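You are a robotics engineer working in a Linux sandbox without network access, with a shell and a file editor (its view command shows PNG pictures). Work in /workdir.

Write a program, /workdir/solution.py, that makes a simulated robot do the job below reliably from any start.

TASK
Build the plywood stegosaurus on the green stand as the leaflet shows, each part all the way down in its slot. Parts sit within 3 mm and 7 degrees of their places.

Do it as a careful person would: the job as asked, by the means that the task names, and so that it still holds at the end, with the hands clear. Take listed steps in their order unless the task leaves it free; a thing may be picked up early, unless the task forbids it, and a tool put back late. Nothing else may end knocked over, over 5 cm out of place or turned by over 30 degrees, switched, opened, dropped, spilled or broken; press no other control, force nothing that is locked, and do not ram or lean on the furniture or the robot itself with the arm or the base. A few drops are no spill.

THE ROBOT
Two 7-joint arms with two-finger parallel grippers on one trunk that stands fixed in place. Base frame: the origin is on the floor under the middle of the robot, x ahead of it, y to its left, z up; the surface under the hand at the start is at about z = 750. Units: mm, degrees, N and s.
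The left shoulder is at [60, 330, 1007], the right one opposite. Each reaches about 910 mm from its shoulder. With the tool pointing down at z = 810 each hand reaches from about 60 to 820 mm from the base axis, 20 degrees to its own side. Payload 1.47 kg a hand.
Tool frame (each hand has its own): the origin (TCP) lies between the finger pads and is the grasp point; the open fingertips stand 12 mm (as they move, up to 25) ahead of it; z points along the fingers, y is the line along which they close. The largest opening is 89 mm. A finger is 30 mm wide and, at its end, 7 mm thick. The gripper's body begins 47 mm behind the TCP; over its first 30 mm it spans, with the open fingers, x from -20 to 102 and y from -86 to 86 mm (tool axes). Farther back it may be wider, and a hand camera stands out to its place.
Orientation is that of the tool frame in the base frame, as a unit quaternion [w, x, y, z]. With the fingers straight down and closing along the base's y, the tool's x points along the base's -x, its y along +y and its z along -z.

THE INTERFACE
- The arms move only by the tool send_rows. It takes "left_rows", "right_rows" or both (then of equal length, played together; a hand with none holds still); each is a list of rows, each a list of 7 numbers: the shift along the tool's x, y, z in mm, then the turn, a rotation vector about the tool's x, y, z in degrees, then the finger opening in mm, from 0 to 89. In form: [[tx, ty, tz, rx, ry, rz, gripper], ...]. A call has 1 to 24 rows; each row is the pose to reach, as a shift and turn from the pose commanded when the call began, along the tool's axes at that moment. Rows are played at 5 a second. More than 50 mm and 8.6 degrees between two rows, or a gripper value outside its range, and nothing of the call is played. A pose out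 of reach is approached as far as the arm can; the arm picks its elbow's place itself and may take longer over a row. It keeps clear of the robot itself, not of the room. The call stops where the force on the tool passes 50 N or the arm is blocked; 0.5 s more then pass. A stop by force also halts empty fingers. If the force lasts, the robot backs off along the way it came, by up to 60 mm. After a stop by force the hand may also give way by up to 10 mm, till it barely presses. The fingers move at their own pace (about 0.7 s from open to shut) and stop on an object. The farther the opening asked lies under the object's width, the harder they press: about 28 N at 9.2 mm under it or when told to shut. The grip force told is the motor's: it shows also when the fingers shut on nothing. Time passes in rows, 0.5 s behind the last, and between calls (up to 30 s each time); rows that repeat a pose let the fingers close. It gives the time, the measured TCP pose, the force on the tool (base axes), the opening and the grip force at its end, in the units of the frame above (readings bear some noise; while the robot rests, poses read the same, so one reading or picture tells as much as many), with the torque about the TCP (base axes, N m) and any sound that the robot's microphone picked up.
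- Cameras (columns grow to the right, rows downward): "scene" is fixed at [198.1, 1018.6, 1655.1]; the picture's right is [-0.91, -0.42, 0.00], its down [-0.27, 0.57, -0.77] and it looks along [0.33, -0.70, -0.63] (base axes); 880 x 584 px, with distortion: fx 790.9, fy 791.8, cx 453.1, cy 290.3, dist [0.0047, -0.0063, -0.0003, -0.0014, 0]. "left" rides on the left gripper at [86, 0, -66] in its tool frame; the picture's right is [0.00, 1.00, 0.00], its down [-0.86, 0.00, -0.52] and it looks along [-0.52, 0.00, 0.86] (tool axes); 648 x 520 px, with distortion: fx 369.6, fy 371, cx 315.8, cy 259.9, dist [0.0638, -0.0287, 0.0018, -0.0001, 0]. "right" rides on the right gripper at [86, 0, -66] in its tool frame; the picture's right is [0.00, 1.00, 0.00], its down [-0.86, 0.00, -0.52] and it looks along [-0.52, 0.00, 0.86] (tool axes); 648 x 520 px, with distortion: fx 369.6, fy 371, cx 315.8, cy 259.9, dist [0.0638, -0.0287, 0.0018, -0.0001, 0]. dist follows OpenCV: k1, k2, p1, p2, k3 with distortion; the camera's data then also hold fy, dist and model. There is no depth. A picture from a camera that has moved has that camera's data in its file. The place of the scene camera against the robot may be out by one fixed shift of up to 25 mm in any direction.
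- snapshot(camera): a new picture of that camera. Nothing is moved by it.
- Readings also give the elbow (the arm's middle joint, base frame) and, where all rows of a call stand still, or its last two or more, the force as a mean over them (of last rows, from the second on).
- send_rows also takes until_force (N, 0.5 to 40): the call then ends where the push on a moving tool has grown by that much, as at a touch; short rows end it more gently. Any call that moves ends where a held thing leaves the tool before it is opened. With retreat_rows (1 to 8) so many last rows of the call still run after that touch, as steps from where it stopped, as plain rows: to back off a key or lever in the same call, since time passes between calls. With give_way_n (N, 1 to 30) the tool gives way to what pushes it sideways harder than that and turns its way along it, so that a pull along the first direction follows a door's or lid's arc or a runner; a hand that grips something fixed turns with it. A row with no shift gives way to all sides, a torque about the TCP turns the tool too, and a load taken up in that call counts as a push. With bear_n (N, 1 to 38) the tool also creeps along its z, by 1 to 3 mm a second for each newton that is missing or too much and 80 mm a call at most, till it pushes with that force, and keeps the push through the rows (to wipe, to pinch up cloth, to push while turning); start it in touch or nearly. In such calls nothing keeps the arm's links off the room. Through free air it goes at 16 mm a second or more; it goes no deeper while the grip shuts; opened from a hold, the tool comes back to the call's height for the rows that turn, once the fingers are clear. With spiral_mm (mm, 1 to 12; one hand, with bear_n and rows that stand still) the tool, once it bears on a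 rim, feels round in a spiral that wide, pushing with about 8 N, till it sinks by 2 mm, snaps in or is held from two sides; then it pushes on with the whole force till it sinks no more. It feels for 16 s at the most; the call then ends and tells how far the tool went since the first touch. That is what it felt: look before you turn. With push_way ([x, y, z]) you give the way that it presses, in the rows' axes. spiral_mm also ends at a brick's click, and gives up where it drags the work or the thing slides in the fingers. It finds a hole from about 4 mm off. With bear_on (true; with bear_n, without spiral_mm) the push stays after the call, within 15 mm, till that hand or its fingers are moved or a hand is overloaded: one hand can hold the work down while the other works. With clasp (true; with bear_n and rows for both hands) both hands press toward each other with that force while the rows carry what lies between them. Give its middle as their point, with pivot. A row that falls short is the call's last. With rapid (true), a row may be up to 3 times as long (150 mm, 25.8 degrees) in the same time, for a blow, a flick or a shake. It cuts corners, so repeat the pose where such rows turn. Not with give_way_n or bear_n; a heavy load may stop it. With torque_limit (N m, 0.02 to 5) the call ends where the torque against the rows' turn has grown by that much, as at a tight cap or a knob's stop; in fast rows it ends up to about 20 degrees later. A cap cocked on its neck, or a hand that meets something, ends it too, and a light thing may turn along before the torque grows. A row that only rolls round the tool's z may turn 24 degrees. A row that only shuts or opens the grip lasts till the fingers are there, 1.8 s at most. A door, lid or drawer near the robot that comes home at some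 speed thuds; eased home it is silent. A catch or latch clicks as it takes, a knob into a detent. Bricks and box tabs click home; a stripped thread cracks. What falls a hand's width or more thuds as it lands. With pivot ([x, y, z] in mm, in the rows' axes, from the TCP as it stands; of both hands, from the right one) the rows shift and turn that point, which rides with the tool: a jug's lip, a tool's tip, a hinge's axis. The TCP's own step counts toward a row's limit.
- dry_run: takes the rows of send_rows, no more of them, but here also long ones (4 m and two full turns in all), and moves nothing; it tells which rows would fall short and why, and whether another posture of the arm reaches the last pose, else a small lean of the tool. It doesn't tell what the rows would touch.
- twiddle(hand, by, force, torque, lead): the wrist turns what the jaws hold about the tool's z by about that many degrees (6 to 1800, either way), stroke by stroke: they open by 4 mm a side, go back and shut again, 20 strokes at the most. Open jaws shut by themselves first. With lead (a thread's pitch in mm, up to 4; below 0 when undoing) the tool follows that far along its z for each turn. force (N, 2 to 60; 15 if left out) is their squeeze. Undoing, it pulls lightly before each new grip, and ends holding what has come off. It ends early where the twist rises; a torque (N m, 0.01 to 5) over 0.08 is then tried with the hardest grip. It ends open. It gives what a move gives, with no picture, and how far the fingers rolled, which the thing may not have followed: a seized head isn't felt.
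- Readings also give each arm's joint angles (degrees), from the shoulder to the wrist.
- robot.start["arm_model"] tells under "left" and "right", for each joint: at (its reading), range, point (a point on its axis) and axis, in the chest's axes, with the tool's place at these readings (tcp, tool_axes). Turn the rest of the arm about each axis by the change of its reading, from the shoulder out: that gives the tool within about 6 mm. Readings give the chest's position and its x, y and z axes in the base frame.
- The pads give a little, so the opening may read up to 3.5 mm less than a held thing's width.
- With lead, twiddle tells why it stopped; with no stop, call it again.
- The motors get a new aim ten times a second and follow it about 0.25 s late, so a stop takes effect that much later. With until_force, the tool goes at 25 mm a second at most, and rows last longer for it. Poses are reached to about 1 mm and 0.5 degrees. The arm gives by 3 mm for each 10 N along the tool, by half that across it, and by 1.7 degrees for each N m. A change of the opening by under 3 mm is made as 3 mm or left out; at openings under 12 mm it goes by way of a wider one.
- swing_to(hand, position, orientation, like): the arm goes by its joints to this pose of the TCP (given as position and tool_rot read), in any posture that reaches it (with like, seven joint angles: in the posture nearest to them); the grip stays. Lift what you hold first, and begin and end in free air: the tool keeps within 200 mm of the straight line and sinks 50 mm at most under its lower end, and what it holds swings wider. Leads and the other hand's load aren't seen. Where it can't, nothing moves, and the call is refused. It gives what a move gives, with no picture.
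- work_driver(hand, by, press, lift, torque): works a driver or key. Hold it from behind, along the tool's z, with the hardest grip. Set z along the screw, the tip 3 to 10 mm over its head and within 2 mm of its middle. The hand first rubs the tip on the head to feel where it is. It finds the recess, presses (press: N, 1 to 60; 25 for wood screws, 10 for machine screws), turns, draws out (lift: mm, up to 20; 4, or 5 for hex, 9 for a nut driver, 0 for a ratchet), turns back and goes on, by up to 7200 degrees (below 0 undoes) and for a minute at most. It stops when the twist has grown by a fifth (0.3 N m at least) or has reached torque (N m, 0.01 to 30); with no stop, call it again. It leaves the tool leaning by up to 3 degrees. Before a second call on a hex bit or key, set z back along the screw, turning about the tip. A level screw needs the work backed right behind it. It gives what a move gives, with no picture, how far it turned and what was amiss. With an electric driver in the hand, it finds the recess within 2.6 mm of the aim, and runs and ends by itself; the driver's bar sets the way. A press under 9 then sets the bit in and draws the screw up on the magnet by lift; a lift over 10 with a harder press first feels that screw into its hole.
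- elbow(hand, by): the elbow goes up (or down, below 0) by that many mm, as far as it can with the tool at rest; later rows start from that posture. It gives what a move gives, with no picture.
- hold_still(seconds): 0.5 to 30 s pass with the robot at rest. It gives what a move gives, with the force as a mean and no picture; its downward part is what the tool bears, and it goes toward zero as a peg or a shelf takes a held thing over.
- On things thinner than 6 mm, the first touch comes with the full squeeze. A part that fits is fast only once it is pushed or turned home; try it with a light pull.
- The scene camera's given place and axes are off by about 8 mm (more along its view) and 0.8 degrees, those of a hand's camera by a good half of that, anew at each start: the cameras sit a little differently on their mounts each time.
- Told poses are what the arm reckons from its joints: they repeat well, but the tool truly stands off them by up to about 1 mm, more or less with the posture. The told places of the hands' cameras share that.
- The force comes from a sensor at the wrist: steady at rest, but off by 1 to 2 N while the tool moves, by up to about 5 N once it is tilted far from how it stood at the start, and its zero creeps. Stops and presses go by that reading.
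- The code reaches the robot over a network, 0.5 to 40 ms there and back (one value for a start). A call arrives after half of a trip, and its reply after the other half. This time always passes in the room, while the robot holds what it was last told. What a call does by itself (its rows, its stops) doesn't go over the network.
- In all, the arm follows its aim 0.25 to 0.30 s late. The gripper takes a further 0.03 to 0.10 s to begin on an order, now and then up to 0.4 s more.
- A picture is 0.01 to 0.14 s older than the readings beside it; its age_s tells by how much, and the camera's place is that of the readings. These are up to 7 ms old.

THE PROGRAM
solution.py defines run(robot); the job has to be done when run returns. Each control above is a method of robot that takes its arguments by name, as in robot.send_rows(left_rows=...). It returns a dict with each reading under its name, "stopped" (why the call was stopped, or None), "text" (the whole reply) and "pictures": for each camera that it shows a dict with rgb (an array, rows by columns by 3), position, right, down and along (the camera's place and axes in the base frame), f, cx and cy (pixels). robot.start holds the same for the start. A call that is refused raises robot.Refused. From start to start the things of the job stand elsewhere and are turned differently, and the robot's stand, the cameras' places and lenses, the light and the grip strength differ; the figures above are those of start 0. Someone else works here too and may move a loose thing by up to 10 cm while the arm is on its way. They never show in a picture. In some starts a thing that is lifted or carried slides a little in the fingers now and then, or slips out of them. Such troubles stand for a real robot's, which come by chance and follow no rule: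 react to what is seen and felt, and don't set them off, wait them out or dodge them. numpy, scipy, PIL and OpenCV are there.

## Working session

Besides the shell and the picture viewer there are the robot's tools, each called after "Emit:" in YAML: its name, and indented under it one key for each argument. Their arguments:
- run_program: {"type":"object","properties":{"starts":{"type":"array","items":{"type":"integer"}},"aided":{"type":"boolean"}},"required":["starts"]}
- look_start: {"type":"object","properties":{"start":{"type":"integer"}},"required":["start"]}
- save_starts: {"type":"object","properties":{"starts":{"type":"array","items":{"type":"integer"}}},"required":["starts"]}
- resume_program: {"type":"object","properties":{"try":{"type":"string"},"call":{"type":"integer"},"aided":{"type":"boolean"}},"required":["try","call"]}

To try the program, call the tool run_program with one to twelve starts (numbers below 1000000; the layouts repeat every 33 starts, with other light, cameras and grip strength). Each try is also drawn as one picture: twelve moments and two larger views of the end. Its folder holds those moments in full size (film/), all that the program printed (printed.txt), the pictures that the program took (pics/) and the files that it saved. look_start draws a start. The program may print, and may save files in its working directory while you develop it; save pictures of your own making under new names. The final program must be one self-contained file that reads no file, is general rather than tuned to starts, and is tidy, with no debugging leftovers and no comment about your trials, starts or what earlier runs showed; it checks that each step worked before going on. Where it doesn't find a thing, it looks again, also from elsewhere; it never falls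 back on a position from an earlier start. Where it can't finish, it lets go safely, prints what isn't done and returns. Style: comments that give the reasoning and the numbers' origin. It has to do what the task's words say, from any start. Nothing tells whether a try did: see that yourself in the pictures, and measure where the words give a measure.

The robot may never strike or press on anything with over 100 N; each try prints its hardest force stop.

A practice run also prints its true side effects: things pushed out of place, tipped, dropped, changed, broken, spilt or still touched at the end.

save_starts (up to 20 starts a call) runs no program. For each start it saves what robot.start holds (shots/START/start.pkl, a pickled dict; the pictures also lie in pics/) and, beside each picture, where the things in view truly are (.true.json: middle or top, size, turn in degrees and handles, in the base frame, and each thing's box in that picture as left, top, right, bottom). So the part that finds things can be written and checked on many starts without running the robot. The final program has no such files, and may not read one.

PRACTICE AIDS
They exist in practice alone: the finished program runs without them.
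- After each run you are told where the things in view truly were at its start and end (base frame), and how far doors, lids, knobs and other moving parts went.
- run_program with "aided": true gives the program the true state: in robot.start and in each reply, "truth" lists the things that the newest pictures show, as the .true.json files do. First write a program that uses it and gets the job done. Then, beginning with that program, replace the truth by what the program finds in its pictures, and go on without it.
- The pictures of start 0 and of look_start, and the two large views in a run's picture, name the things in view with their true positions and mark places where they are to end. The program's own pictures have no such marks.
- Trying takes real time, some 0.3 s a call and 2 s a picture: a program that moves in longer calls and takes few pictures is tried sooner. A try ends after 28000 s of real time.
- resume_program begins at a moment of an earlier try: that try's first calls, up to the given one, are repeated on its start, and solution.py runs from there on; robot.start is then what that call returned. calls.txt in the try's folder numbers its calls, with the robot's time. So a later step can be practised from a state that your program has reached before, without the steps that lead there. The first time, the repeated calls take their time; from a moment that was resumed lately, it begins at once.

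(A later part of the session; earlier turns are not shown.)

```bash
cd /workdir && cat src/10_geometry.py src/20_shapes.py src/25_kit.py
```

```text
import functools
import heapq
import itertools

import cv2
import numpy as np
from scipy.spatial.distance import cdist
from scipy.spatial.transform import Rotation

# ----------------------------------------------------------------------------------------------
# Poses: 4 x 4 matrices, in mm and degrees
# ----------------------------------------------------------------------------------------------


def shift(x=0.0, y=0.0, z=0.0):
    pose = np.eye(4)
    pose[:3, 3] = x, y, z
    return pose


def turn(x=0.0, y=0.0, z=0.0):
    """The pose that turns by this rotation vector."""
    pose = np.eye(4)
    pose[:3, :3] = cv2.Rodrigues(np.radians([float(x), float(y), float(z)]))[0]
    return pose


def inverse(pose):
    back = np.eye(4)
    back[:3, :3] = pose[:3, :3].T
    back[:3, 3] = -pose[:3, :3].T @ pose[:3, 3]
    return back


def carry(pose, points):
    """Points given in a frame, as seen from the frame in which its pose is given."""
    return np.asarray(points, float) @ pose[:3, :3].T + pose[:3, 3]


def from_step(step):
    """The pose for six numbers: a shift, then a rotation vector."""
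    return shift(*step[:3]) @ turn(*step[3:6])


def to_step(pose):
    return np.r_[pose[:3, 3], Rotation.from_matrix(pose[:3, :3]).as_rotvec(degrees=True)]


def from_axes(position, axes):
    """The pose with these three axes, which are squared up as they come rounded."""
    left, _, right = np.linalg.svd(np.array(axes, float).T)
    pose = shift(*position)
    pose[:3, :3] = left @ right
    return pose


def unit(vectors):
    vectors = np.asarray(vectors, float)
    return vectors / np.maximum(np.linalg.norm(vectors, axis=-1, keepdims=True), 1e-12)


def wrap(angle):
    return (angle + 180.0) % 360.0 - 180.0


def heading(pose):
    """Where the pose's x axis points, seen from above."""
    return np.degrees(np.arctan2(pose[1, 0], pose[0, 0]))


def distance(a, b):
    """How far two poses are apart, in mm and in degrees."""
    step = to_step(inverse(a) @ b)
    return np.linalg.norm(step[:3]), np.linalg.norm(step[3:])


# ----------------------------------------------------------------------------------------------
# Shapes: everything on the table is made of flat slabs
# ----------------------------------------------------------------------------------------------

# Colours of level, lit surfaces, as multiples of the grey table top's red, green and blue.
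PAINTS = {
    "table": (1.0, 1.0, 1.0),
    "wood": (1.45, 1.22, 0.88),
    "edge": (0.72, 0.50, 0.38),
    "rack": (0.68, 0.50, 0.41),
    "green": (0.73, 1.00, 0.53),
    "label": (1.45, 1.35, 1.05),
    "hole": (0.22, 0.28, 0.18),
    "eye": (0.36, 0.27, 0.21),
    "red": (1.15, 0.34, 0.31),
    "orange": (1.55, 0.84, 0.33),
    "yellow": (1.45, 1.15, 0.44),
    "hand": (0.25, 0.25, 0.25),
}
PAINT = {name: number for number, name in enumerate(PAINTS)}
LOG_PAINTS = np.log(np.array(list(PAINTS.values())))

# A slab's outline lies in the first two axes of its own frame and its thickness along the third.
LEVEL = np.eye(4)  # outline in the body's x and y
UPRIGHT = turn(x=90)  # outline in the body's x and z
ACROSS = turn(z=90) @ turn(x=90)  # outline in the body's y and z


def cross2(a, b):
    return a[..., 0] * b[..., 1] - a[..., 1] * b[..., 0]


def rectangle(x0, x1, y0, y1):
    return [(x0, y0), (x1, y0), (x1, y1), (x0, y1)]


def mirrored(half):
    """The whole outline of a symmetrical part from its right half."""
    return list(half) + [(-x, z) for x, z in reversed(half) if x != 0]


class Slab:
    """An outline with a thickness. With none it is a mark on a surface: a label, an eye."""

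    def __init__(self, outline, low, high, frame, face, side=None):
        outline = np.array(outline, float)
        if cross2(outline, np.roll(outline, -1, 0)).sum() < 0:
            outline = outline[::-1]
        self.outline, self.low, self.high, self.frame = outline, low, high, frame
        self.face, self.side = PAINT[face], PAINT[side or face]
        self.runs = np.roll(outline, -1, 0) - outline
        self.outward = unit(self.runs[:, ::-1] * (1, -1))
        self.least = np.r_[outline.min(0), low] - 0.01
        self.most = np.r_[outline.max(0), high] + 0.01

    def corners(self):
        return carry(self.frame, [(*xy, w) for w in (self.low, self.high) for xy in self.outline])

    def dots(self):
        """Points all over the slab: 4 mm apart along its rims and 8 mm apart on its faces."""
        counts = np.ceil(np.linalg.norm(self.runs, axis=1) / 4).astype(int)
        rim = [start + run * k / n for start, run, n in zip(self.outline, self.runs, counts)
               for k in range(n)]
        grid = np.mgrid[self.least[0]:self.most[0]:8, self.least[1]:self.most[1]:8].reshape(2, -1).T
        flat = np.vstack([rim, grid[self.covers(grid)]])
        return carry(self.frame, np.vstack([np.c_[flat, np.full(len(flat), w)]
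                                            for w in (self.low, self.high)]))

    def edges_facing(self, eye):
        """Both ends of every edge of a face that is turned to the eye (slab's frame)."""
        lit = ((eye[:2] - self.outline) * self.outward).sum(1) > 0
        rims = [np.c_[self.outline, np.full(len(lit), w)] for w in (self.low, self.high)]
        starts, ends = [], []
        for rim, seen in zip(rims, (eye[2] < self.low, eye[2] > self.high)):
            keep = np.full(len(lit), seen) | (lit & (self.high > self.low))
            starts.append(rim[keep])
            ends.append(np.roll(rim, -1, 0)[keep])
        keep = (lit | np.roll(lit, 1)) & (self.high > self.low)
        return np.vstack(starts + [rims[0][keep]]), np.vstack(ends + [rims[1][keep]])

    def covers(self, points):
        """Whether the outline encloses these points."""
        above = self.outline[:, 1] > points[:, 1:2]
        spans = above != np.roll(above, -1, 1)
        left = cross2(self.runs, points[:, None, :2] - self.outline) * self.runs[:, 1] > 0
        return (spans & left).sum(1) % 2 == 1

    def hit(self, eye, rays):
        """The rays that meet the slab, how far along, the paint and the normal there."""
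        rays = np.where(np.abs(rays) < 1e-9, 1e-9, rays)
        a, b = (self.least - eye) / rays, (self.most - eye) / rays
        enter, leave = np.minimum(a, b).max(1), np.maximum(a, b).min(1)
        near = np.flatnonzero((leave > enter) & (leave > 0))
        rays = rays[near]
        far = np.full(len(near), np.inf)
        paint, normal = np.full(len(near), self.face), np.zeros((len(near), 3))
        if len(near) and not self.low <= eye[2] <= self.high:
            upper = eye[2] > self.high
            along = ((self.high if upper else self.low) - eye[2]) / rays[:, 2]
            far = np.where((along > 0) & self.covers(eye + rays * along[:, None]), along, np.inf)
            normal[:, 2] = 1 if upper else -1
        lit = np.flatnonzero(((eye[:2] - self.outline) * self.outward).sum(1) > 0)
        if len(near) and len(lit) and self.high > self.low:
            offset, flat = self.outline[lit] - eye[:2], rays[:, None, :2]
            slant = cross2(flat, self.runs[lit]) + 1e-12
            along, share = cross2(offset, self.runs[lit]) / slant, cross2(offset, flat) / slant
            depth = eye[2] + along * rays[:, 2:]
            along[(along <= 0) | (share < 0) | (share > 1)
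                  | (depth < self.low) | (depth > self.high)] = np.inf
            wall = along.min(1) < far
            far[wall], paint[wall] = along.min(1)[wall], self.side
            normal[wall] = np.c_[self.outward[lit[along.argmin(1)[wall]]], np.zeros(wall.sum())]
        return near, far, paint, normal


def box(x0, x1, y0, y1, z0, z1, paint):
    return Slab(rectangle(x0, x1, y0, y1), z0, z1, LEVEL, paint)


class Body:
    """A rigid thing. Its pose is kept relative to what it rests on or is held by."""

    def __init__(self, name, slabs=(), parent=None, local=np.eye(4)):
        self.name, self.slabs, self.parent, self.local = name, list(slabs), parent, local.copy()

    @property
    def pose(self):
        return self.local if self.parent is None else self.parent.pose @ self.local

    def put(self, pose, parent=None):
        self.parent = parent
        self.local = pose.copy() if parent is None else inverse(parent.pose) @ pose

    def lineage(self):
        return [self] + (self.parent.lineage() if self.parent else [])

    def corners(self):
        return np.vstack([slab.corners() for slab in self.slabs])

    def dots(self):
        return np.vstack([slab.dots() for slab in self.slabs])

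    @property
    def middle(self):
        return carry(self.pose, (self.corners.min(0) + self.corners.max(0)) / 2)


def cast(eye, rays, bodies):
    """What each ray meets first: distance, number of the body (or -1), paint and normal."""
    far, owner = np.full(len(rays), np.inf), np.full(len(rays), -1)
    paint, normal = np.full(len(rays), PAINT["table"]), np.tile([0.0, 0.0, 1.0], (len(rays), 1))
    for number, body in enumerate(bodies):
        pose = body.pose
        for slab in body.slabs:
            frame = pose @ slab.frame
            near, along, colour, facing = slab.hit(carry(inverse(frame), eye), rays @ frame[:3, :3])
            first = along < far[near]
            near = near[first]
            far[near], owner[near], paint[near] = along[first], number, colour[first]
            normal[near] = facing[first] @ frame[:3, :3].T
    return far, owner, paint, normal




# ----------------------------------------------------------------------------------------------
# The kit. All sizes were measured by fitting outlines to close pictures of the parts.
# A part's frame: x across its face, y through its thickness, z up, origin in the middle of its foot.
# ----------------------------------------------------------------------------------------------

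TABLE = 750.0
PLY = 5.0
SLOT = 2.75  # half the width of every slot
MOUTH = 4.25  # half its width at the lead-in, which is 2.6 deep


def foot_slot(mouth, depth):
    """The right half of a slot that is open downward, from its ceiling to its mouth."""
    return [(0, mouth + depth), (SLOT, mouth + depth), (SLOT, mouth + 2.6), (MOUTH, mouth)]


def plate_notch(top):
    """The notch 14 mm beside a rib's middle that takes a back plate, and the rib's crown."""
    return [(16.75, top - 4.8), (16.75, top - 13), (11.25, top - 13), (11.25, top - 2.9),
            (9.75, top - 0.5), (0, top)]


def leg(apart, crotch, hip, top):
    """A leg frame whose 12 mm tabs stand this far from its middle."""
    return [(0, crotch), (apart - 11, crotch - 4.5), (apart - 4, crotch / 2), (apart - 6, 11),
            (apart - 6, 1), (apart - 5, 0), (apart + 5, 0), (apart + 6, 1), (apart + 6, 11),
            (apart + 9, 13), (apart + 6, crotch / 2), (hip, crotch + 8), (hip - 3, top - 14),
            (hip - 11, top), (MOUTH, top), (SLOT, top - 2.6), (SLOT, top - 14), (0, top - 14)]


HALF_OUTLINES = {
    "hind leg": leg(23, 60.5, 30, 115),
    "foreleg": leg(16, 52.3, 24, 101),
    "long rib": foot_slot(43.1, 11.1) + [(18.1, 42.7), (21.1, 21.1), (19.1, 0), (25.6, 0),
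                                         (30.1, 27.9), (29.8, 56.2), (27, 65.9), (20.9, 72.5),
                                         (18.1, 73.6)] + plate_notch(76.4),
    "plain rib": foot_slot(34.1, 11.1) + [(16.1, 33.7), (19.1, 16.8), (17.1, 0), (23.6, 0),
                                          (28.1, 22.1), (27.8, 47), (25.1, 55.9), (19.4, 61.9),
                                          (10.9, 64.8), (0, 65.4)],
    "short rib": foot_slot(25.1, 11.1) + [(14.1, 24.7), (17.1, 12.1), (15.1, 0), (21.6, 0),
                                          (26.1, 17), (25.8, 38.1), (23.5, 47.9),
                                          (17.9, 54.8)] + plate_notch(58.4),
    "wide ring": foot_slot(12, 11.1) + [(8.5, 11.7), (11.6, 5.8), (9.7, 0), (15.6, 0), (20.1, 9),
                                        (19.8, 23.1), (18, 30.9), (14, 36.1), (8, 38.7), (0, 39.3)],
    "narrow ring": foot_slot(6.1, 11.1) + [(5.4, 5.9), (8.7, 2.7), (6.6, 0), (10.8, 0), (15.1, 5.8),
                                           (14.9, 17), (13.4, 23.9), (10.4, 28.5), (5.9, 30.8),
                                           (0, 31.3)],
    "spikes": foot_slot(0, 10.1) + [(11, 0), (12, 14.1), (26.1, 48.1), (24.6, 49.2), (4, 22.1),
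                                    (0, 21.2)],
    "large plate": foot_slot(0, 10.1) + [(12, 0), (23, 22), (22, 31.2), (2, 52), (0, 52)],
    "small plate": foot_slot(0, 10.1) + [(12, 0), (20, 17.8), (19, 25.2), (2, 42), (0, 42)],
}
FACE_PAINTS = {"spikes": "yellow", "large plate": "red", "small plate": "orange"}

# The backbone from tail to neck: x, its upper and its lower edge. Notches go half way through.
SPINE = np.array([(-218, 38, 34), (-198, 40, 22), (-172, 39, 19), (-145, 41.8, 19.8),
                  (-116, 50, 24), (-84, 60, 30), (-40, 67, 37), (0, 68, 38), (40, 62, 32),
                  (84, 46, 16), (114, 29, 5), (140, 18, 0), (160, 16, 0)], float)
NOTCHES = (-198, -172, -144, -116, -56, -28, 0, 28, 56, 114)
LEGS_AT = 84  # the two notches in the lower edge, and the holes in the stand
PEG_AT = 152

# The skull's origin is in the mouth of its socket.
SKULL_OUTLINE = [(-14, 0), (30.7, 0), (37.6, 3), (36.6, 9), (20.7, 16), (6.3, 24), (-8, 24), (-15, 16)]
SKULL_THICKNESS = 15.7


def notch_floor(x):
    return np.interp(x, SPINE[:, 0], SPINE[:, 1:].mean(1))


def spine_edge(column, notches):
    """The upper (column 1) or lower (column 2) edge of the backbone with its notches cut in."""
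    inward = -2.6 if column == 1 else 2.6
    points = [(x, z) for x, z in SPINE[:, [0, column]] if min(abs(x - n) for n in notches) > MOUTH]
    for n in notches:
        rim = np.interp(n + np.array([-MOUTH, -SLOT, SLOT, MOUTH]), SPINE[:, 0], SPINE[:, column])
        first = sum(x < n for x, _ in points)
        points[first:first] = [(n - MOUTH, rim[0]), (n - SLOT, rim[1] + inward),
                               (n - SLOT, notch_floor(n)), (n + SLOT, notch_floor(n)),
                               (n + SLOT, rim[2] + inward), (n + MOUTH, rim[3])]
    return points


def arc(x, y, radius, angles):
    return [(x + radius * np.cos(a), y + radius * np.sin(a)) for a in np.radians(angles)]


def part_slabs(kind):
    if kind == "backbone":
        outline = spine_edge(2, (-LEGS_AT, LEGS_AT)) + spine_edge(1, NOTCHES)[::-1]
        peg = [(PEG_AT + x, z) for x, z in ((-6, 17.4), (6, 16.2), (6, 29), (4.5, 32), (-4.5, 32), (-6, 29))]
        return [Slab(outline, -PLY / 2, PLY / 2, UPRIGHT, "wood", "edge"),
                Slab(peg, -PLY / 2, PLY / 2, UPRIGHT, "edge")]
    if kind == "skull":
        half, eye = SKULL_THICKNESS / 2, arc(9.3, 15.7, 3.4, range(0, 360, 45))
        return [Slab(SKULL_OUTLINE, -half, half, UPRIGHT, "wood", "edge")] + [
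            Slab(eye, side, side, UPRIGHT, "eye") for side in (-half - 0.1, half + 0.1)]
    return [Slab(mirrored(HALF_OUTLINES[kind]), -PLY / 2, PLY / 2, UPRIGHT,
                 FACE_PAINTS.get(kind, "wood"), "edge")]


def stand_slabs():
    """The stand's frame: x toward the head, origin under its middle. The label is at -y."""
    outline = []
    for quarter, (x, y) in enumerate(((105, 25), (-105, 25), (-105, -25), (105, -25))):
        outline += arc(x, y, 30, 90 * quarter + np.arange(0, 91, 18))
    holes = [rectangle(x - SLOT, x + SLOT, side * y - 6.25, side * y + 6.25)
             for x, y in ((-LEGS_AT, 23), (LEGS_AT, 16)) for side in (-1, 1)]
    return [Slab(outline, 0, 20, LEVEL, "green"),
            Slab(rectangle(-45, 45, -50, -36), 20.1, 20.1, LEVEL, "label")] + [
        Slab(hole, 20.1, 20.1, LEVEL, "hole") for hole in holes]


def rack_slabs(length, width, grooves):
    """A base 8 mm thick with a pair of rails along x for each groove (its y and its half width)."""
    slabs = [box(-length / 2, length / 2, -width / 2, width / 2, 0, 8, "rack")]
    for y, half in grooves:
        for inner in (y + half, y - half - 4.7):
            slabs.append(box(5 - length / 2, length / 2 - 5, inner, inner + 4.7, 8, 17, "rack"))
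    return slabs


def holder_slabs():
    return [box(-110, 110, -30, 30, 0, 8, "rack")] + [
        box(x - 2.4, x + 2.4, -14, 14, 8, top, "rack") for x, top in ((-LEGS_AT, 65), (LEGS_AT, 51))]


def leaflet_slabs():
    """Room for the leaflet, an A3 board that leans back by 25 degrees behind the holder.

    It is only to be kept clear of, so it is taken as 60 mm wider than it is on either side
    and as touching the holder, in whose frame it is given.
    """
    return [Slab(rectangle(-290, 250, 0, 300), -3, 0, shift(y=35) @ turn(x=65), "label")]


# How the kit comes laid out: each rack's shape, and its parts with their x, y and z in it.
RACKS = {
    "bone rack": (rack_slabs(270, 160, [(y, 2.9) for y in (-60, -20, 20, 60)]),
                  [(kind, x, y, 8) for y, row in ((-60, ("short rib", "wide ring", "plain rib")),
                                                  (-20, ("wide ring", "spikes", "foreleg")),
                                                  (20, ("narrow ring", "short rib", "long rib")),
                                                  (60, ("spikes", "plain rib", "hind leg")))
                   for x, kind in zip((-92, 0, 92), row)]),
    "plate rack": (rack_slabs(160, 220, [(70, 2.9), (20, 2.9), (-30, 2.9), (-80, 8.4)]),
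                   [("large plate", -40, 70, 8), ("small plate", 40, 70, 8),
                    ("small plate", -40, 20, 8), ("small plate", 40, 20, 8),
                    ("small plate", -40, -30, 8), ("large plate", 40, -30, 8)]),
    "holder": (holder_slabs(), [("backbone", 0, 0, 12)]),
}

LEG_FOOT = 10.0  # the height of the holes' floors
SPINE_BASE = LEG_FOOT + 101 - notch_floor(-LEGS_AT)  # the hind leg's notch ends 101 above its foot


def slot_ceiling(kind):
    return HALF_OUTLINES[kind][0][1]


def leaflet_steps():
    """The build in the leaflet's order: each part, the step that it goes on, and its seat there."""
    steps = [("hind leg", None, shift(-LEGS_AT, 0, LEG_FOOT) @ turn(z=90)),
             ("foreleg", None, shift(LEGS_AT, 0, LEG_FOOT) @ turn(z=90)),
             ("backbone", None, shift(z=SPINE_BASE))]
    for kind, places in (("long rib", [0]), ("plain rib", [28, -28]), ("short rib", [56, -56]),
                         ("wide ring", [114, -116]), ("narrow ring", [-144]), ("spikes", [-172, -198])):
        steps += [(kind, 2, shift(x, 0, notch_floor(x) - slot_ceiling(kind)) @ turn(z=90)) for x in places]
    for kind, rib in (("large plate", 3), ("small plate", 6), ("small plate", 7)):
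        floor = HALF_OUTLINES[steps[rib][0]][-1][1] - 13
        steps += [(kind, rib, shift(x, 0, floor - slot_ceiling(kind)) @ turn(z=90)) for x in (14, -14)]
    return steps + [("skull", 2, shift(PEG_AT, 0, 17.5))]
```

```bash
cd /workdir && cat src/30_vision.py src/40_arm.py
```

```text
# ----------------------------------------------------------------------------------------------
# Vision: the edges of the shapes are laid over a picture and shifted till they match it
# ----------------------------------------------------------------------------------------------

# Log colours are compared as brightness and two hues. Hue counts threefold: shade leaves it alone.
TONES = np.array([[1 / 3, 1 / 3, 1 / 3], [2.1, 0.0, -2.1], [-1.2, 2.4, -1.2]]).T
UPRIGHT_SHADE = 0.40  # an upright face is this much darker (log) than a level one
EDGE_NOISE = 1.0  # px; generous, since the errors of neighbouring samples go together
GAMMA = 2.2


def camera_pose(picture):
    return from_axes(picture["position"], [picture[axis] for axis in ("right", "down", "along")])


class View:
    """A hand camera's picture, freed of distortion, with the frames that it hangs on.

    told is the tool's pose by the arm's own reckoning, tool where the fit finds it to have been,
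    mount the camera on it, and hands are the bodies of the robot that may hide something.
    """

    def __init__(self, picture, told, mount):
        self.told, self.tool, self.mount, self.hands = told, Body("tool", local=told), mount, []
        self.focal = np.array([picture["f"], picture.get("fy", picture["f"])], float)
        self.centre = np.array([picture["cx"], picture["cy"]], float)
        lens = np.array([[self.focal[0], 0, self.centre[0]], [0, self.focal[1], self.centre[1]],
                         [0, 0, 1]])
        self.size = np.array(picture["rgb"].shape[1::-1])
        maps = cv2.initUndistortRectifyMap(lens, np.array(picture.get("dist", [0.0] * 5), float),
                                           None, lens, tuple(self.size), cv2.CV_32FC1)
        self.rgb = cv2.remap(picture["rgb"], *maps, cv2.INTER_CUBIC, borderMode=cv2.BORDER_REPLICATE)
        self.valid = ((maps[0] > 4) & (maps[0] < self.size[0] - 5)
                      & (maps[1] > 4) & (maps[1] < self.size[1] - 5))

    def enter(self):
        """The camera's pose; one mount serves all views of an arm, so it is hung on this one."""
        self.mount.parent = self.tool
        return self.mount.pose

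    def tones(self):
        """The picture as brightness and hues; the offset keeps the grain of dark places down."""
        return np.log(self.rgb.astype(np.float32) + 8) @ TONES.astype(np.float32)

    def pixels(self, seen):
        """Where points in the camera's frame show."""
        return seen[..., :2] / np.maximum(seen[..., 2:], 1.0) * self.focal + self.centre

    def project(self, points):
        return self.pixels(carry(inverse(self.enter()), points))

    def rays(self, pixels):
        flat = (pixels - self.centre) / self.focal
        return unit(np.c_[flat, np.ones(len(flat))]) @ self.enter()[:3, :3].T

    def shows(self, pixels):
        whole = np.clip(np.rint(pixels), 0, self.size - 1).astype(int)
        return self.valid[whole[..., 1], whole[..., 0]]


def sample(image, pixels):
    pixels = pixels.astype(np.float32)
    return cv2.remap(image, pixels[..., 0], pixels[..., 1], cv2.INTER_LINEAR,
                     borderMode=cv2.BORDER_REPLICATE)


class Edges:
    """Points along the edges of some bodies that a view should show, with the step in colour."""

    def __init__(self, view, bodies, scene, spacing=4.0):
        self.view, self.bodies = view, list(bodies)
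        camera = view.enter()
        owner, local, tangent = self.spread(camera, spacing)
        self.owner, self.local = owner, local
        seen = self.seen()
        pixels = view.pixels(seen)
        across = unit((view.pixels(seen + 0.1 * tangent) - pixels)[:, ::-1] * (1, -1))
        keep = np.flatnonzero((seen[:, 2] > 30) & view.shows(pixels))

        # Seven rays a point: is it hidden, and how far does one even surface show on each side?
        offsets = np.array([-3.0, -1.7, -0.7, 0.0, 0.7, 1.7, 3.0])
        probes = pixels[keep, None] + offsets[:, None] * across[keep, None]
        others = [body for body in scene if body not in self.bodies]
        far, _, paint, normal = cast(camera[:3, 3], view.rays(probes.reshape(-1, 2)),
                                     self.bodies + others + view.hands)
        far, paint = far.reshape(-1, 7), paint.reshape(-1, 7)
        shade = UPRIGHT_SHADE * (1 - np.clip(normal[:, 2], 0, 1)).reshape(-1, 7, 1)
        tone = (LOG_PAINTS[paint] - shade) @ TONES
        depth = np.linalg.norm(seen[keep], axis=1)
        step = tone[:, 4] - tone[:, 2]
        even, wide = (np.abs(tone[:, pair] - tone[:, [2, 4]]).max((1, 2)) < 0.12 for pair in ([1, 5], [0, 6]))
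        good = ((far[:, 3] > depth - 0.5) & (far[:, [2, 4]].min(1) < depth + 8) & even
                & (paint != PAINT["hand"]).all(1) & (np.linalg.norm(step, axis=1) > 0.2))
        keep = keep[good]
        self.owner, self.local, self.across = owner[keep], local[keep], across[keep]
        self.step = step[good]
        # Where only the shading differs, the light decides how strong the edge is; a close
        # neighbour blurs into it.
        self.trust = np.where(np.abs(self.step[:, 1:]).max(1) < 0.25, 0.4, 1.0) * np.where(wide[good], 1.0, 0.5)
        self.found = self.strength = None

    def spread(self, camera, spacing):
        """Points so many pixels apart along all edges: their body, place on it and direction."""
        owners, places, tangents = [np.zeros(0, int)], [np.zeros((0, 3))], [np.zeros((0, 3))]
        for number, body in enumerate(self.bodies):
            for slab in body.slabs:
                frame = inverse(camera) @ body.pose @ slab.frame
                starts, ends = slab.edges_facing(inverse(frame)[:3, 3])
                a, b = carry(frame, starts), carry(frame, ends)
                length = np.linalg.norm(self.view.pixels(b) - self.view.pixels(a), axis=1)
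                length = np.clip(length, 1e-6, 1000)
                counts = np.where(length > 4, np.ceil((length - 3.9) / spacing), 0).astype(int)
                edge = np.repeat(np.arange(len(counts)), counts)
                index = np.arange(len(edge)) - np.repeat(np.cumsum(counts) - counts, counts)
                share = 0.5 + (index - (counts[edge] - 1) / 2) * spacing / length[edge]
                owners.append(np.full(len(edge), number))
                places.append(carry(slab.frame, starts[edge] + (ends - starts)[edge] * share[:, None]))
                tangents.append(unit(b - a)[edge])
        return np.concatenate(owners), np.vstack(places), np.vstack(tangents)

    def seen(self):
        """The points in the camera's frame, with the bodies where they are now thought to be."""
        back = inverse(self.view.enter())
        poses = np.array([back @ body.pose for body in self.bodies])[self.owner]
        return np.einsum("nij,nj->ni", poses[:, :3, :3], self.local) + poses[:, :3, 3]

    def likeness(self, steps):
        """0 to 1: how well measured colour steps (..., point, 3) agree with the expected ones."""
        size = np.linalg.norm(self.step, axis=1)
        along = np.maximum((steps * self.step).sum(-1) / size, 0)
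        agreement = along ** 2 / ((steps ** 2).sum(-1) + 1e-4)
        return agreement * np.tanh(along / (0.5 * size))

    def search(self, reach):
        """Look up to so many pixels across each edge for the best matching colour step."""
        self.strength, self.found = np.zeros(len(self.owner)), np.zeros((len(self.owner), 2))
        if not len(self.owner):
            return
        pixels = self.view.pixels(self.seen())
        offsets = np.arange(-reach - 4, reach + 4.1, 0.5)
        line = pixels + offsets[:, None, None] * self.across
        along = self.across[:, ::-1] * (1, -1)
        image = self.view.rgb.astype(np.float32)
        strip = sum(sample(image, line + k * along) for k in (-1.2, 0, 1.2)) / 3
        tones = np.log(strip + 8) @ TONES
        likeness = self.likeness(tones[8:] - tones[:-8])[4:-4]

        # The edge lies where the light changes fastest from the one colour to the other.
        light = cv2.GaussianBlur((strip / 255) ** GAMMA, (1, 7), 1.2)
        change = unit(light[8:] - light[:-8])[4:-4]
        slope = light[2:] - light[:-2]
        before, here, after = ((slope[7 + k:len(slope) - 7 + k] * change).sum(-1) for k in (-1, 0, 1))
        offsets = offsets[8:-8]
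        merit = likeness * (here >= before) * (here > after) * (here > 0)
        best = (merit * (1 - 0.4 * (offsets[:, None] / reach) ** 2)).argmax(0), np.arange(len(pixels))
        bend = np.minimum(before[best] + after[best] - 2 * here[best], -1e-9)
        offset = offsets[best[0]] + 0.5 * np.clip((before[best] - after[best]) / (2 * bend), -1, 1)
        self.found = pixels + offset[:, None] * self.across
        self.strength = np.where(merit[best] > 0.2, merit[best], 0.0)

    def misses(self):
        return ((self.view.pixels(self.seen()) - self.found) * self.across).sum(1)

    def slopes(self, frame):
        """How the misses change with a small step (mm, degrees) of a frame, in its own axes."""
        seen, camera = self.seen(), self.view.enter()
        moved = np.array([frame in body.lineage() for body in self.bodies], float)[self.owner]
        moved -= frame in self.view.mount.lineage()
        scaled = self.across * self.view.focal / seen[:, 2:]
        push = np.c_[scaled, -(scaled * seen[:, :2]).sum(1) / seen[:, 2]] * moved[:, None]
        into = inverse(frame.pose) @ camera
        push = push @ into[:3, :3].T
        return np.c_[push, np.radians(np.cross(carry(into, seen), push))]


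class Fit:
    """Moves the free frames till the bodies' edges match the views.

    free maps each frame to how far it may be off (three shifts and three turns in its own axes,
    0 for none). The search across the edges narrows from round to round, by reaches (px).
    """

    def __init__(self, views, bodies, scene, free, reaches=(8, 4, 2), spacing=4.0):
        self.frames = list(free)
        self.before = [frame.local.copy() for frame in self.frames]
        self.leeway = np.maximum(np.concatenate([free[frame] for frame in self.frames] + [[]]), 1e-4)
        for reach in reaches:
            self.edges = [Edges(view, bodies, scene, spacing) for view in views]
            for edges in self.edges:
                edges.search(reach)
            for width in (0.6, 0.4, 0.3, 0.25) if self.frames else ():
                self.improve(max(width * reach, 0.6))

    def improve(self, width):
        """One Gauss-Newton step; edge points that miss by much more than width (px) drop out."""
        offsets = [to_step(inverse(old) @ frame.local) for old, frame in zip(self.before, self.frames)]
        self.normal = np.diag(self.leeway ** -2.0)
        pull = self.normal @ np.concatenate(offsets)
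        for edges in self.edges:
            misses = edges.misses()
            weight = edges.strength * edges.trust / (1 + (misses / width) ** 2) ** 2 / EDGE_NOISE ** 2
            slopes = np.hstack([edges.slopes(frame) for frame in self.frames])
            self.normal += slopes.T @ (slopes * weight[:, None])
            pull += slopes.T @ (weight * misses)
        steps = -np.linalg.solve(self.normal, pull).reshape(-1, 6)
        for frame, step in zip(self.frames, steps):
            frame.local = frame.local @ from_step(step)

    def count(self, body=None, tolerance=1.2):
        """How many edge points (of one body, or of all) were found in place, and how many should be."""
        found = total = 0.0
        for edges in self.edges:
            weight = edges.trust * (edges.owner == edges.bodies.index(body) if body else 1)
            found += weight @ ((edges.strength > 0) & (np.abs(edges.misses()) < tolerance))
            total += weight.sum()
        return found, total

    def matched(self, body=None, tolerance=1.2):
        """The share that was found; a few points alone make a low share."""
        found, total = self.count(body, tolerance)
        return found / (total + 8)

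    def doubt(self, frame):
        """The standard error of a free frame's six numbers."""
        first = 6 * self.frames.index(frame)
        return np.sqrt(np.diag(np.linalg.inv(self.normal)))[first:first + 6]

    def undo(self):
        for frame, old in zip(self.frames, self.before):
            frame.local = old.copy()


# ----------------------------------------------------------------------------------------------
# The arms
# ----------------------------------------------------------------------------------------------

DOWN = turn(y=180)  # the tool pointing down, its camera on the side of the robot
WIDE_OPEN = 89.0
ROWS_PER_SECOND, ROWS_PER_CALL = 5, 24
STRETCH = 641.0  # shoulder to wrist; 649 with a straight elbow, which the arm never quite makes
JOINT_MARGIN = 8.0


class Chain:
    """An arm's joints, after robot.start["arm_model"]: for planning what it can reach."""

    def __init__(self, model, chest):
        self.at, self.limits = np.array(model["at"]), np.array(model["range"])
        self.points = carry(chest, model["point"])
        self.axes = unit(model["axis"]) @ chest[:3, :3].T
        self.tool = chest @ from_axes(model["tcp"], model["tool_axes"])
        self.shoulder = self.points[0]

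    def forward(self, joints):
        """The tool's pose, and a point on each joint's axis and its direction."""
        moved, points, axes = np.eye(4), np.empty((7, 3)), np.empty((7, 3))
        for k, angle in enumerate(np.radians(joints - self.at)):
            axes[k] = moved[:3, :3] @ self.axes[k]
            points[k] = moved[:3, :3] @ self.points[k] + moved[:3, 3]
            joint = np.eye(4)
            joint[:3, :3] = cv2.Rodrigues(self.axes[k] * angle)[0]
            joint[:3, 3] = self.points[k] - joint[:3, :3] @ self.points[k]
            moved = moved @ joint
        return moved @ self.tool, points, axes

    def solve(self, pose, seed=None):
        """Joint angles for a pose, or None. The third joint stays put, which keeps the elbow up."""
        if np.linalg.norm(carry(pose, (0, 0, -247)) - self.shoulder) > STRETCH + 80:
            return None
        joints = self.rough(pose) if seed is None else np.array(seed, float)
        used = [0, 1, 3, 4, 5, 6]
        for _ in range(40):
            tool, points, axes = self.forward(joints)
            twist = cv2.Rodrigues(pose[:3, :3] @ tool[:3, :3].T)[0].ravel()
            miss = np.r_[pose[:3, 3] - tool[:3, 3], 300 * twist]
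            if np.abs(miss).max() < 0.3:
                break
            slopes = np.c_[np.cross(axes, tool[:3, 3] - points), 300 * axes][used].T
            step = np.degrees(np.linalg.solve(slopes.T @ slopes + 60 * np.eye(6), slopes.T @ miss))
            joints[used] += step * min(1.0, 25 / np.abs(step).max())
        else:
            return None
        if seed is None:
            joints = wrap(joints)
        within = (joints > self.limits[:, 0] + JOINT_MARGIN) & (joints < self.limits[:, 1] - JOINT_MARGIN)
        bent = np.linalg.norm(points[4] - self.shoulder) < STRETCH
        return joints if within.all() and bent else None

    def rough(self, pose):
        """A half bent arm that faces the pose, with its last joint turned about right."""
        joints = np.array([0.0, 10.0, 0.0, 110.0, 0.0, 80.0, 0.0])
        now = self.forward(joints)[0][:3, 3] - self.shoulder
        goal = carry(pose, (0, 0, -200)) - self.shoulder
        joints[0] = self.axes[0, 2] * wrap(np.degrees(np.arctan2(goal[1], goal[0])
                                                      - np.arctan2(now[1], now[0])))
        tool, _, axes = self.forward(joints)
        joints[6] = np.degrees(np.arctan2(np.cross(tool[:3, 0], pose[:3, 0]) @ axes[6],
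                                          tool[:3, 0] @ pose[:3, 0]))
        return joints


def finger_lead(gap):
    """How far the fingertips stand ahead of the TCP; measured by touching the table."""
    return np.interp(gap, [0, 16, 40, 65, 89], [24.5, 25.4, 24.4, 20.3, 12.2])


def hand_boxes(gap):
    """The hand as boxes in the tool's frame (x, y and z from and to), from pictures of it."""
    tip, inner = finger_lead(gap), gap / 2
    boxes = [(36, 113, -14, 14, -128, -64),  # camera
             (-58, -30, -14, 14, -121, -81),  # socket at the back
             (-31, 31, -53, 53, -90, -45), (-38, 38, -53, 53, -185, -90)]  # housing
    for x, near, far, back, front in ((15, inner, inner + 7, tip - 42, tip),  # pad
                                      (9, inner, inner + 14, tip - 50, tip - 10),
                                      (16, inner, inner + 26, -50, tip - 40),  # links
                                      (8, inner, 53 + 0.4 * gap, -90, -29 - 0.15 * gap)):
        boxes += [(-x, x, near, far, back, front), (-x, x, -far, -near, back, front)]
    return np.array(boxes, float)


def between(a, b, reach, angle):
    """Poses along the straight way from a to b, at most reach mm and angle degrees apart."""
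    step = to_step(inverse(a) @ b)
    count = max(np.linalg.norm(step[:3]) / reach, np.linalg.norm(step[3:]) / angle, 1)
    count = int(np.ceil(count - 1e-6))
    return [a @ from_step(step * k / count) for k in range(1, count + 1)]


class Arm:
    """One arm with its gripper and camera."""

    def __init__(self, robot, side):
        self.robot, self.side, self.other, self.held = robot, side, None, None
        start = robot.start
        chest = from_axes(start["chest position"], start["chest axes"])
        self.chain = Chain(start["arm_model"][side], chest)
        self.tool = Body("tool")  # what a held part rides on
        self.opening = WIDE_OPEN  # as asked; self.gap is as read
        self.read(start)
        self.mount = Body("mount", local=inverse(self.pose) @ camera_pose(start["pictures"][side]))

    def read(self, reply):
        w, *vector = reply[self.side + "_tool_rot"]
        self.pose = shift(*reply[self.side + "_position"])
        self.pose[:3, :3] = Rotation.from_quat([*vector, w]).as_matrix()
        self.tool.local = self.pose
        self.joints = np.array(reply[self.side + "_joint angles"], float)
        self.gap = reply[self.side + "_finger_gap"]
        self.force = np.array(reply[self.side + "_contact_force"], float)
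        self.stopped = reply.get("stopped")

    def play(self, poses, **options):
        """Play these poses as rows. They count from the measured pose, so errors don't add up."""
        for first in range(0, len(poses), ROWS_PER_CALL):
            back = inverse(self.pose)
            rows = [[*map(float, to_step(back @ pose)), float(self.opening)]
                    for pose in poses[first:first + ROWS_PER_CALL]]
            self.read(self.robot.send_rows(**{self.side + "_rows": rows}, **options))
            if self.stopped or distance(self.pose, poses[first + len(rows) - 1])[0] > 8:
                return False
        return True

    def move(self, *corners, speed=200.0, **options):
        """Go straight from corner to corner, at this speed in mm/s."""
        poses, reach = [], speed / ROWS_PER_SECOND
        for a, b in zip([self.pose, *corners], corners):
            poses += between(a, b, reach, min(7.5, reach / 2))
        return self.play(poses, **options)

    def set_fingers(self, opening):
        self.opening = opening
        return self.play([self.pose])

    def swing(self, pose, joints):
        """Go by the joints. The robot refuses a wide swing, so that is made in two halves."""
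        x, y, z, w = Rotation.from_matrix(pose[:3, :3]).as_quat()
        try:
            self.read(self.robot.swing_to(hand=self.side, position=pose[:3, 3].tolist(),
                                          orientation=[w, x, y, z], like=joints.tolist()))
        except self.robot.Refused:
            half = (self.joints + joints) / 2
            return (np.abs(joints - half).max() > 8 and self.swing(self.chain.forward(half)[0], half)
                    and self.swing(pose, joints))
        return not self.stopped

    def look(self):
        """A picture, once the arm has come to rest."""
        self.read(self.robot.hold_still(seconds=0.5))
        picture = self.robot.snapshot(camera=self.side)["pictures"][self.side]
        view = View(picture, self.pose, self.mount)
        view.hands = [self.shape(view.tool, own=True), self.other.shape(Body("tool", local=self.other.pose))]
        return view

    def shape(self, tool, own=False):
        """The hand as a body, 1 mm too large all round: nothing is measured next to its image."""
        boxes = hand_boxes(self.gap)[1 if own else 0:] + (-1, 1, -1, 1, -1, 1)
        return Body("hand", [box(*sides, "hand") for sides in boxes], tool)

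    def aimed(self, target, away, bearing, elevation, roll=0.0):
        """The tool's pose that puts the camera so far from the target, and so high in that bearing."""
        camera = (shift(*target) @ turn(z=bearing) @ turn(y=90 - elevation) @ shift(z=away)
                  @ turn(x=180) @ turn(z=roll - 90))
        return camera @ inverse(self.mount.local)
```

```bash
cd /workdir && cat src/45_travel.py src/50_finding.py src/55_bench.py
```

```text
# ----------------------------------------------------------------------------------------------
# Getting about: the robot keeps clear neither of the room nor of its other hand, so paths are checked
# ----------------------------------------------------------------------------------------------

LINK_RADIUS = 58.0
ROOM = 14.0  # kept from everything on the way
ROOM_BETWEEN_HANDS = 25.0
CROSSING = TABLE + 195  # the finished model is 170 high


class Failed(Exception):
    """A step that didn't work out."""


def box_distance(boxes, points):
    """The least distance of any point to any box; below 0 where one is inside."""
    if not len(points):
        return np.inf
    out = np.maximum(boxes[:, None, 0::2] - points, points - boxes[:, None, 1::2])
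    return (np.linalg.norm(np.maximum(out, 0), axis=-1) + np.minimum(out.max(-1), 0)).min()


def box_corners(boxes):
    return np.array([c for b in boxes for c in itertools.product(b[0:2], b[2:4], b[4:6])])


def link_points(chain, joints):
    """Points along the middle of the arm, from the shoulder to the back of the hand."""
    tool, points, _ = chain.forward(joints)
    bends = [points[0], points[3], points[4], carry(tool, (0, 0, -235)), carry(tool, (0, 0, -190))]
    return np.vstack([np.linspace(a, b, n) for a, b, n in zip(bends, bends[1:], (8, 10, 3, 2))])


class Space:
    """What one arm has to keep clear of at this moment."""

    def __init__(self, arm, things, gap=None, other=True):
        self.arm, self.boxes = arm, hand_boxes(arm.gap if gap is None else gap)
        self.dots = np.vstack([carry(body.pose, body.dots) for body in things if body is not arm.held]
                              + [np.zeros((0, 3))])
        if arm.held:
            inside = carry(inverse(arm.pose) @ arm.held.pose, arm.held.corners)
            self.boxes = np.vstack([self.boxes, np.c_[inside.min(0), inside.max(0)].ravel()])
        self.corners = box_corners(self.boxes)
        self.other = arm.other if other else None
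        if self.other:
            self.other_links = link_points(self.other.chain, self.other.joints)
            boxes = hand_boxes(self.other.gap)
            self.other_dots = carry(self.other.pose, np.vstack([box(*b, "hand").dots()[::3] for b in boxes]))
            if self.other.held:
                self.other_dots = np.vstack([self.other_dots, carry(self.other.held.pose, self.other.held.dots)])
        # An arm that already stands closer than it should may still leave.
        self.apart = min(ROOM_BETWEEN_HANDS, self.to_arms(arm.pose, arm.joints) - 2)

    def hand_distance(self, pose, points):
        points = carry(inverse(pose), points)
        near = (points > self.corners.min(0) - 100).all(1) & (points < self.corners.max(0) + 100).all(1)
        return min(box_distance(self.boxes, points[near]), 100.0)

    def to_things(self, pose):
        """The room between the hand and the table or anything on it."""
        return min(self.hand_distance(pose, self.dots), carry(pose, self.corners)[:, 2].min() - TABLE)

    def to_arms(self, pose, joints):
        """The room between the two arms, and between this one's links and what is on the table."""
        links = link_points(self.arm.chain, joints)
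        room = links[:, 2].min() - TABLE - LINK_RADIUS
        crowd = self.dots[self.dots[:, 2] > links[:, 2].min() - LINK_RADIUS - 50]
        if self.other:
            crowd = np.vstack([crowd, self.other_dots])
            room = min(room, cdist(links, self.other_links).min() - 2 * LINK_RADIUS,
                       self.hand_distance(pose, self.other_links) - LINK_RADIUS,
                       self.hand_distance(pose, self.other_dots))
        return min(room, cdist(links, crowd).min() - LINK_RADIUS) if len(crowd) else room

    def fits(self, pose, joints, room=ROOM):
        return joints is not None and self.to_things(pose) > room and self.to_arms(pose, joints) > self.apart

    def follow(self, start, joints, goal, room=ROOM):
        """The joint angles at the end of a straight move, or None if it can't be made."""
        for pose in between(start, goal, 20, 8):
            joints = self.arm.chain.solve(pose, joints)
            if not self.fits(pose, joints, room):
                return None
        return joints

    def sweep(self, first, last):
        """Whether a swing by the joints is clear; it is given more room than a straight move."""
        count = int(np.abs(last - first).max() / 3) + 2
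        return all(self.fits(self.arm.chain.forward(joints)[0], joints, ROOM + 10)
                   for joints in np.linspace(first, last, count))


def raised(arm, pose, height):
    """The pose that much higher, drawn toward the shoulder as far as needed to be in reach."""
    inward = unit((arm.chain.shoulder - pose[:3, 3]) * (1, 1, 0))
    for pull in np.linspace(0, height, 6):
        high = shift(*(inward * pull + (0, 0, height))) @ pose
        if arm.chain.solve(high) is not None:
            break
    return high


def plan_way(arm, goal, things):
    """A clear way to the goal, as a function that goes there, or None.

    All but short ways lead up, across and down: over everything, even if it has been shifted.
    An empty hand crosses by a swing, which also sets the elbow right again; a part goes straight.
    """
    apart, askew = distance(arm.pose, goal)
    if apart < 0.3 and askew < 0.1:
        return lambda: True
    space = Space(arm, things)
    room = min(ROOM, space.to_things(arm.pose) - 1.5, space.to_things(goal) - 1.5)
    if apart < 130 and askew < 25 and space.follow(arm.pose, arm.joints, goal, room) is not None:
        return lambda: arm.move(goal)
    for extra in (0, 40, 100, 180):
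        rises = [max(CROSSING - carry(pose, space.corners)[:, 2].min(), 0) + extra for pose in (arm.pose, goal)]
        up, down = raised(arm, arm.pose, rises[0]), raised(arm, goal, rises[1])
        first = space.follow(arm.pose, arm.joints, up, room) if rises[0] else arm.joints
        if first is None:
            continue
        last = space.follow(up, first, down) if arm.held else arm.chain.solve(down)
        if last is None or space.follow(down, last, goal, room) is None:
            continue
        if arm.held:
            return lambda: arm.move(up, down, goal)
        if space.sweep(first, last):
            return lambda: ((not rises[0] or arm.move(up)) and arm.swing(down, last)
                            and (not rises[1] or arm.move(goal)))
    return None


def resting_pose(arm):
    """Out of the other arm's way: high, in front of the shoulder."""
    return shift(arm.chain.shoulder[0] + 290, 1.15 * arm.chain.shoulder[1], TABLE + 290) @ turn(z=180) @ DOWN


def travel(arm, goals, things):
    """Take the hand to the first goal that there is a way to; whether it got there.

    goals is a function, as the choice changes once the arms have gone to rest to make room.
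    """
    for resting in (None, arm, arm.other):
        if resting:
            way = None if resting.held else plan_way(resting, resting_pose(resting), things)
            if not (way and way()):
                continue
        for goal in itertools.islice(goals(), 5):
            way = plan_way(arm, goal, things)
            if way:
                return way()
    return False


# ----------------------------------------------------------------------------------------------
# Finding the stand and the racks: footprints on a colour map of the table, then an edge fit
# ----------------------------------------------------------------------------------------------

CELL = 3.0  # mm a cell of the map
MAP_X, MAP_Y = np.arange(220, 960, CELL), np.arange(-600, 760, CELL)  # all that the arms can reach
VIEW_LEEWAY = (0.7, 0.7, 0.7, 0.1, 0.1, 0.1)  # the tool stands off its told pose by up to 1 mm
MOUNT_LEEWAY = (5, 5, 8, 0.6, 0.6, 0.6)


def on_table(mm, degrees):
    """The leeway of something that stands on the table."""
    return mm, mm, 0, 0, 0, degrees


def table_tones(view, points):
    """The colours at these points (rows, columns, 3) against the table's grey, and which are seen."""
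    camera = view.enter()
    pixels = view.project(points)
    seen = view.shows(pixels) & ((points - camera[:3, 3]) @ camera[:3, 2] > 50)
    seen[seen] = cast(camera[:3, 3], unit(points[seen] - camera[:3, 3]), view.hands)[1] < 0
    tones = sample(cv2.blur(view.tones(), (3, 3)), np.clip(pixels, -9, 999))
    # The bare table is the palest hue of which there is much, whatever cast the camera has.
    pale = tones[seen & (np.abs(tones[..., 1:]).max(-1) < 0.8)]
    grey = np.median(pale, 0) if len(pale) else np.zeros(3)
    return tones - grey, seen


def colour_maps(views):
    """How green, how wood coloured and how bare each cell of the table looks, over all views."""
    points = np.dstack([*np.meshgrid(MAP_X, MAP_Y), np.full((len(MAP_Y), len(MAP_X)), TABLE + 10)])
    sums, count = np.zeros((3, *points.shape[:2]), np.float32), np.zeros(points.shape[:2], np.float32)
    for view in views:
        tones, seen = table_tones(view, points)
        green = tones[..., 2] > 0.6
        wooden = (tones[..., 1] > 0.55) & ~green
        sums += np.array([green, wooden, ~green & ~wooden & (tones[..., 0] > -0.9)]) * seen
        count += seen
    return dict(zip(("green", "rack", "table"), sums / np.maximum(count, 1)))


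def footprint_matches(body, maps, things, count=4):
    """The poses at which the body's base is filled with its colour and has bare table all round."""
    base = body.slabs[0]
    colour = maps[list(PAINTS)[base.face]].copy()
    for other in things:
        if other.parent is None and other is not body:
            cells = (carry(other.pose, other.corners)[:, :2] - (MAP_X[0], MAP_Y[0])) / CELL
            cv2.fillPoly(colour, [cv2.convexHull(np.rint(cells).astype(np.int32))], 0)
    half = int(np.abs(base.outline).max() * 1.42 / CELL) + 6
    best, turned = np.full(colour.shape, -9.0), np.zeros(colour.shape)
    for angle in range(0, 180, 5):
        outline = base.outline @ turn(z=angle)[:2, :2].T / CELL + half
        inside = cv2.fillPoly(np.zeros((2 * half + 1,) * 2, np.float32), [np.rint(outline).astype(int)], 1)
        rim = cv2.dilate(inside, np.ones((9, 9))) - inside
        score = (cv2.filter2D(colour - 0.5 * maps["table"], -1, inside / inside.sum())
                 + cv2.filter2D(0.5 * maps["table"] - colour, -1, rim / rim.sum()))
        turned[score > best], best = angle, np.maximum(best, score)
    poses = []
    for _ in range(count):
        row, column = np.unravel_index(best.argmax(), best.shape)
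        poses.append(shift(MAP_X[column], MAP_Y[row], TABLE) @ turn(z=turned[row, column]))
        cv2.circle(best, (int(column), int(row)), 15, -9.0, -1)
    return poses


def locate(body, load, views, maps, things):
    """Place the stand or a rack, with the parts on it as its load. True if it was found."""
    before, results = body.local, []
    # What stands on a rack smears its footprint, so the fit also starts a little to either side.
    for pose, aside, angle in itertools.product(footprint_matches(body, maps, things), (0, 14, -14), (0, 180)):
        body.local = pose @ shift(y=aside) @ turn(z=angle)
        fit = Fit(views, [body] + load, things, {body: on_table(10, 5)}, (12, 7, 4), spacing=6)
        results.append((fit.matched(tolerance=2.5), body.local))
        if angle and max(share for share, _ in results) > 0.6:
            break
    share, pose = max(results, key=lambda result: result[0])
    body.local = pose if share > 0.45 else before
    return share > 0.45


# ----------------------------------------------------------------------------------------------
# The bench: what is known to be where, and looking at it
# ----------------------------------------------------------------------------------------------

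# Views of the whole table from 430 mm away: hand, spot looked at, bearing and elevation.
SURVEYS = [[("left", 620, 380, 180, 88), ("right", 620, -230, 180, 88),
            ("left", 640, 120, 170, 70), ("right", 680, -30, 195, 62)],
           [("left", 480, 420, 180, 75), ("right", 480, -300, 180, 75),
            ("left", 450, 120, 150, 80), ("right", 450, -20, 210, 80),
            ("left", 700, 480, 200, 65), ("right", 700, -330, 160, 65)]]
WELL_MATCHED = 0.55  # things in their place match by 0.7 to 0.95, a wrong pose by under 0.4


class Bench:
    """Both arms and everything on the table."""

    def __init__(self, robot):
        self.arms = {side: Arm(robot, side) for side in ("left", "right")}
        self.arms["left"].other, self.arms["right"].other = self.arms["right"], self.arms["left"]
        self.stand = Body("stand", stand_slabs())
        self.racks = {name: Body(name, slabs) for name, (slabs, _) in RACKS.items()}
        self.parts = [Body(kind, part_slabs(kind), self.racks[name], shift(*place))
                      for name, (_, layout) in RACKS.items() for kind, *place in layout]
        self.found = []  # the stand, the racks and loose parts, once their place is known
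        self.leaflet = None

    def family(self, root):
        """A thing with all that it carries."""
        return [root] + [part for part in self.parts if root in part.lineage()[1:]]

    @property
    def things(self):
        return ([body for root in self.found for body in self.family(root)]
                + [arm.held for arm in self.arms.values() if arm.held])

    @property
    def obstacles(self):
        return self.things + ([self.leaflet] if self.leaflet else [])

    def go(self, arm, goal):
        if not travel(arm, lambda: [goal], self.obstacles):
            raise Failed(f"the {arm.side} hand didn't get through")

    def survey(self, wanted):
        """Find the stand or racks from high up; what is missed is looked for from elsewhere."""
        views = []
        for spots in SURVEYS:
            for side, x, y, bearing, elevation in spots:
                arm = self.arms[side]
                self.go(arm, arm.aimed((x, y, TABLE), 430, bearing, elevation))
                views.append(arm.look())
            maps = colour_maps(views)
            for root in list(wanted):
                if locate(root, self.family(root)[1:], views, maps, self.things):
                    wanted.remove(root)
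                    self.found += [root] * (root not in self.found)
            if not wanted:
                return views
        raise Failed(f"the {wanted[0].name} can't be found")

    def viewpoints(self, arm, points, choices):
        """Those tool poses among the choices (see Arm.aimed) that are clear and show the points."""
        space, target = Space(arm, self.obstacles), points.mean(0)
        screens = self.things + [arm.other.shape(Body("tool", local=arm.other.pose))]
        for choice in choices:
            pose = arm.aimed(target, *choice)
            if space.fits(pose, arm.chain.solve(pose), ROOM + 12):
                eye = (pose @ arm.mount.local)[:3, 3]
                far = cast(eye, unit(points - eye), screens)[0]
                if np.mean(far > np.linalg.norm(points - eye, axis=1) - 8) > 0.7:
                    yield pose

    def look_at(self, arm, points, choices):
        """A picture from the first viewpoint that can be got to, or None."""
        there = travel(arm, lambda: self.viewpoints(arm, points, choices), self.obstacles)
        return arm.look() if there else None

    def check(self, root, view, slack=6):
        """Follow a thing that may have shifted a little. If it isn't there, it is sought: False."""
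        fit = Fit([view] if view else [], self.family(root), self.things,
                  {root: on_table(slack, slack / 3)}, (2 * slack, slack, 4, 2), spacing=5)
        if fit.matched(tolerance=1.8) > WELL_MATCHED:
            return True
        fit.undo()
        self.survey([root])
        return False

    def calibrate(self, views):
        """Fit the cameras' mounts, which sit off their told places, along with the things seen."""
        free = {root: on_table(10, 3) for root in self.found}
        free.update({view.tool: VIEW_LEEWAY for view in views})
        free.update({arm.mount: MOUNT_LEEWAY for arm in self.arms.values()})
        return Fit(views, self.things, [], free, (12, 7, 4, 2), spacing=6)

    def calibration_views(self):
        """The bare stand from all round: only turning the hand shows where its camera sits."""
        views, spots = [], carry(self.stand.pose, [(x, 0, 20) for x in (-LEGS_AT, 0, LEGS_AT)])
        for side, sign in (("left", 1), ("right", -1)):
            for away, bearing, elevation, roll in ((230, 0, 60, 180), (250, 90, 35, 180), (230, 150, 50, 180),
                                                   (250, -80, 65, 180), (330, 120, 85, 0)):
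                choices = [(away, sign * (bearing + off), elevation + up, roll)
                           for up in (0, 10) for off in (0, 20, -20, 40, -40)]
                views.append(self.look_at(self.arms[side], spots, choices))
            self.go(self.arms[side], resting_pose(self.arms[side]))
        return [view for view in views if view]
```

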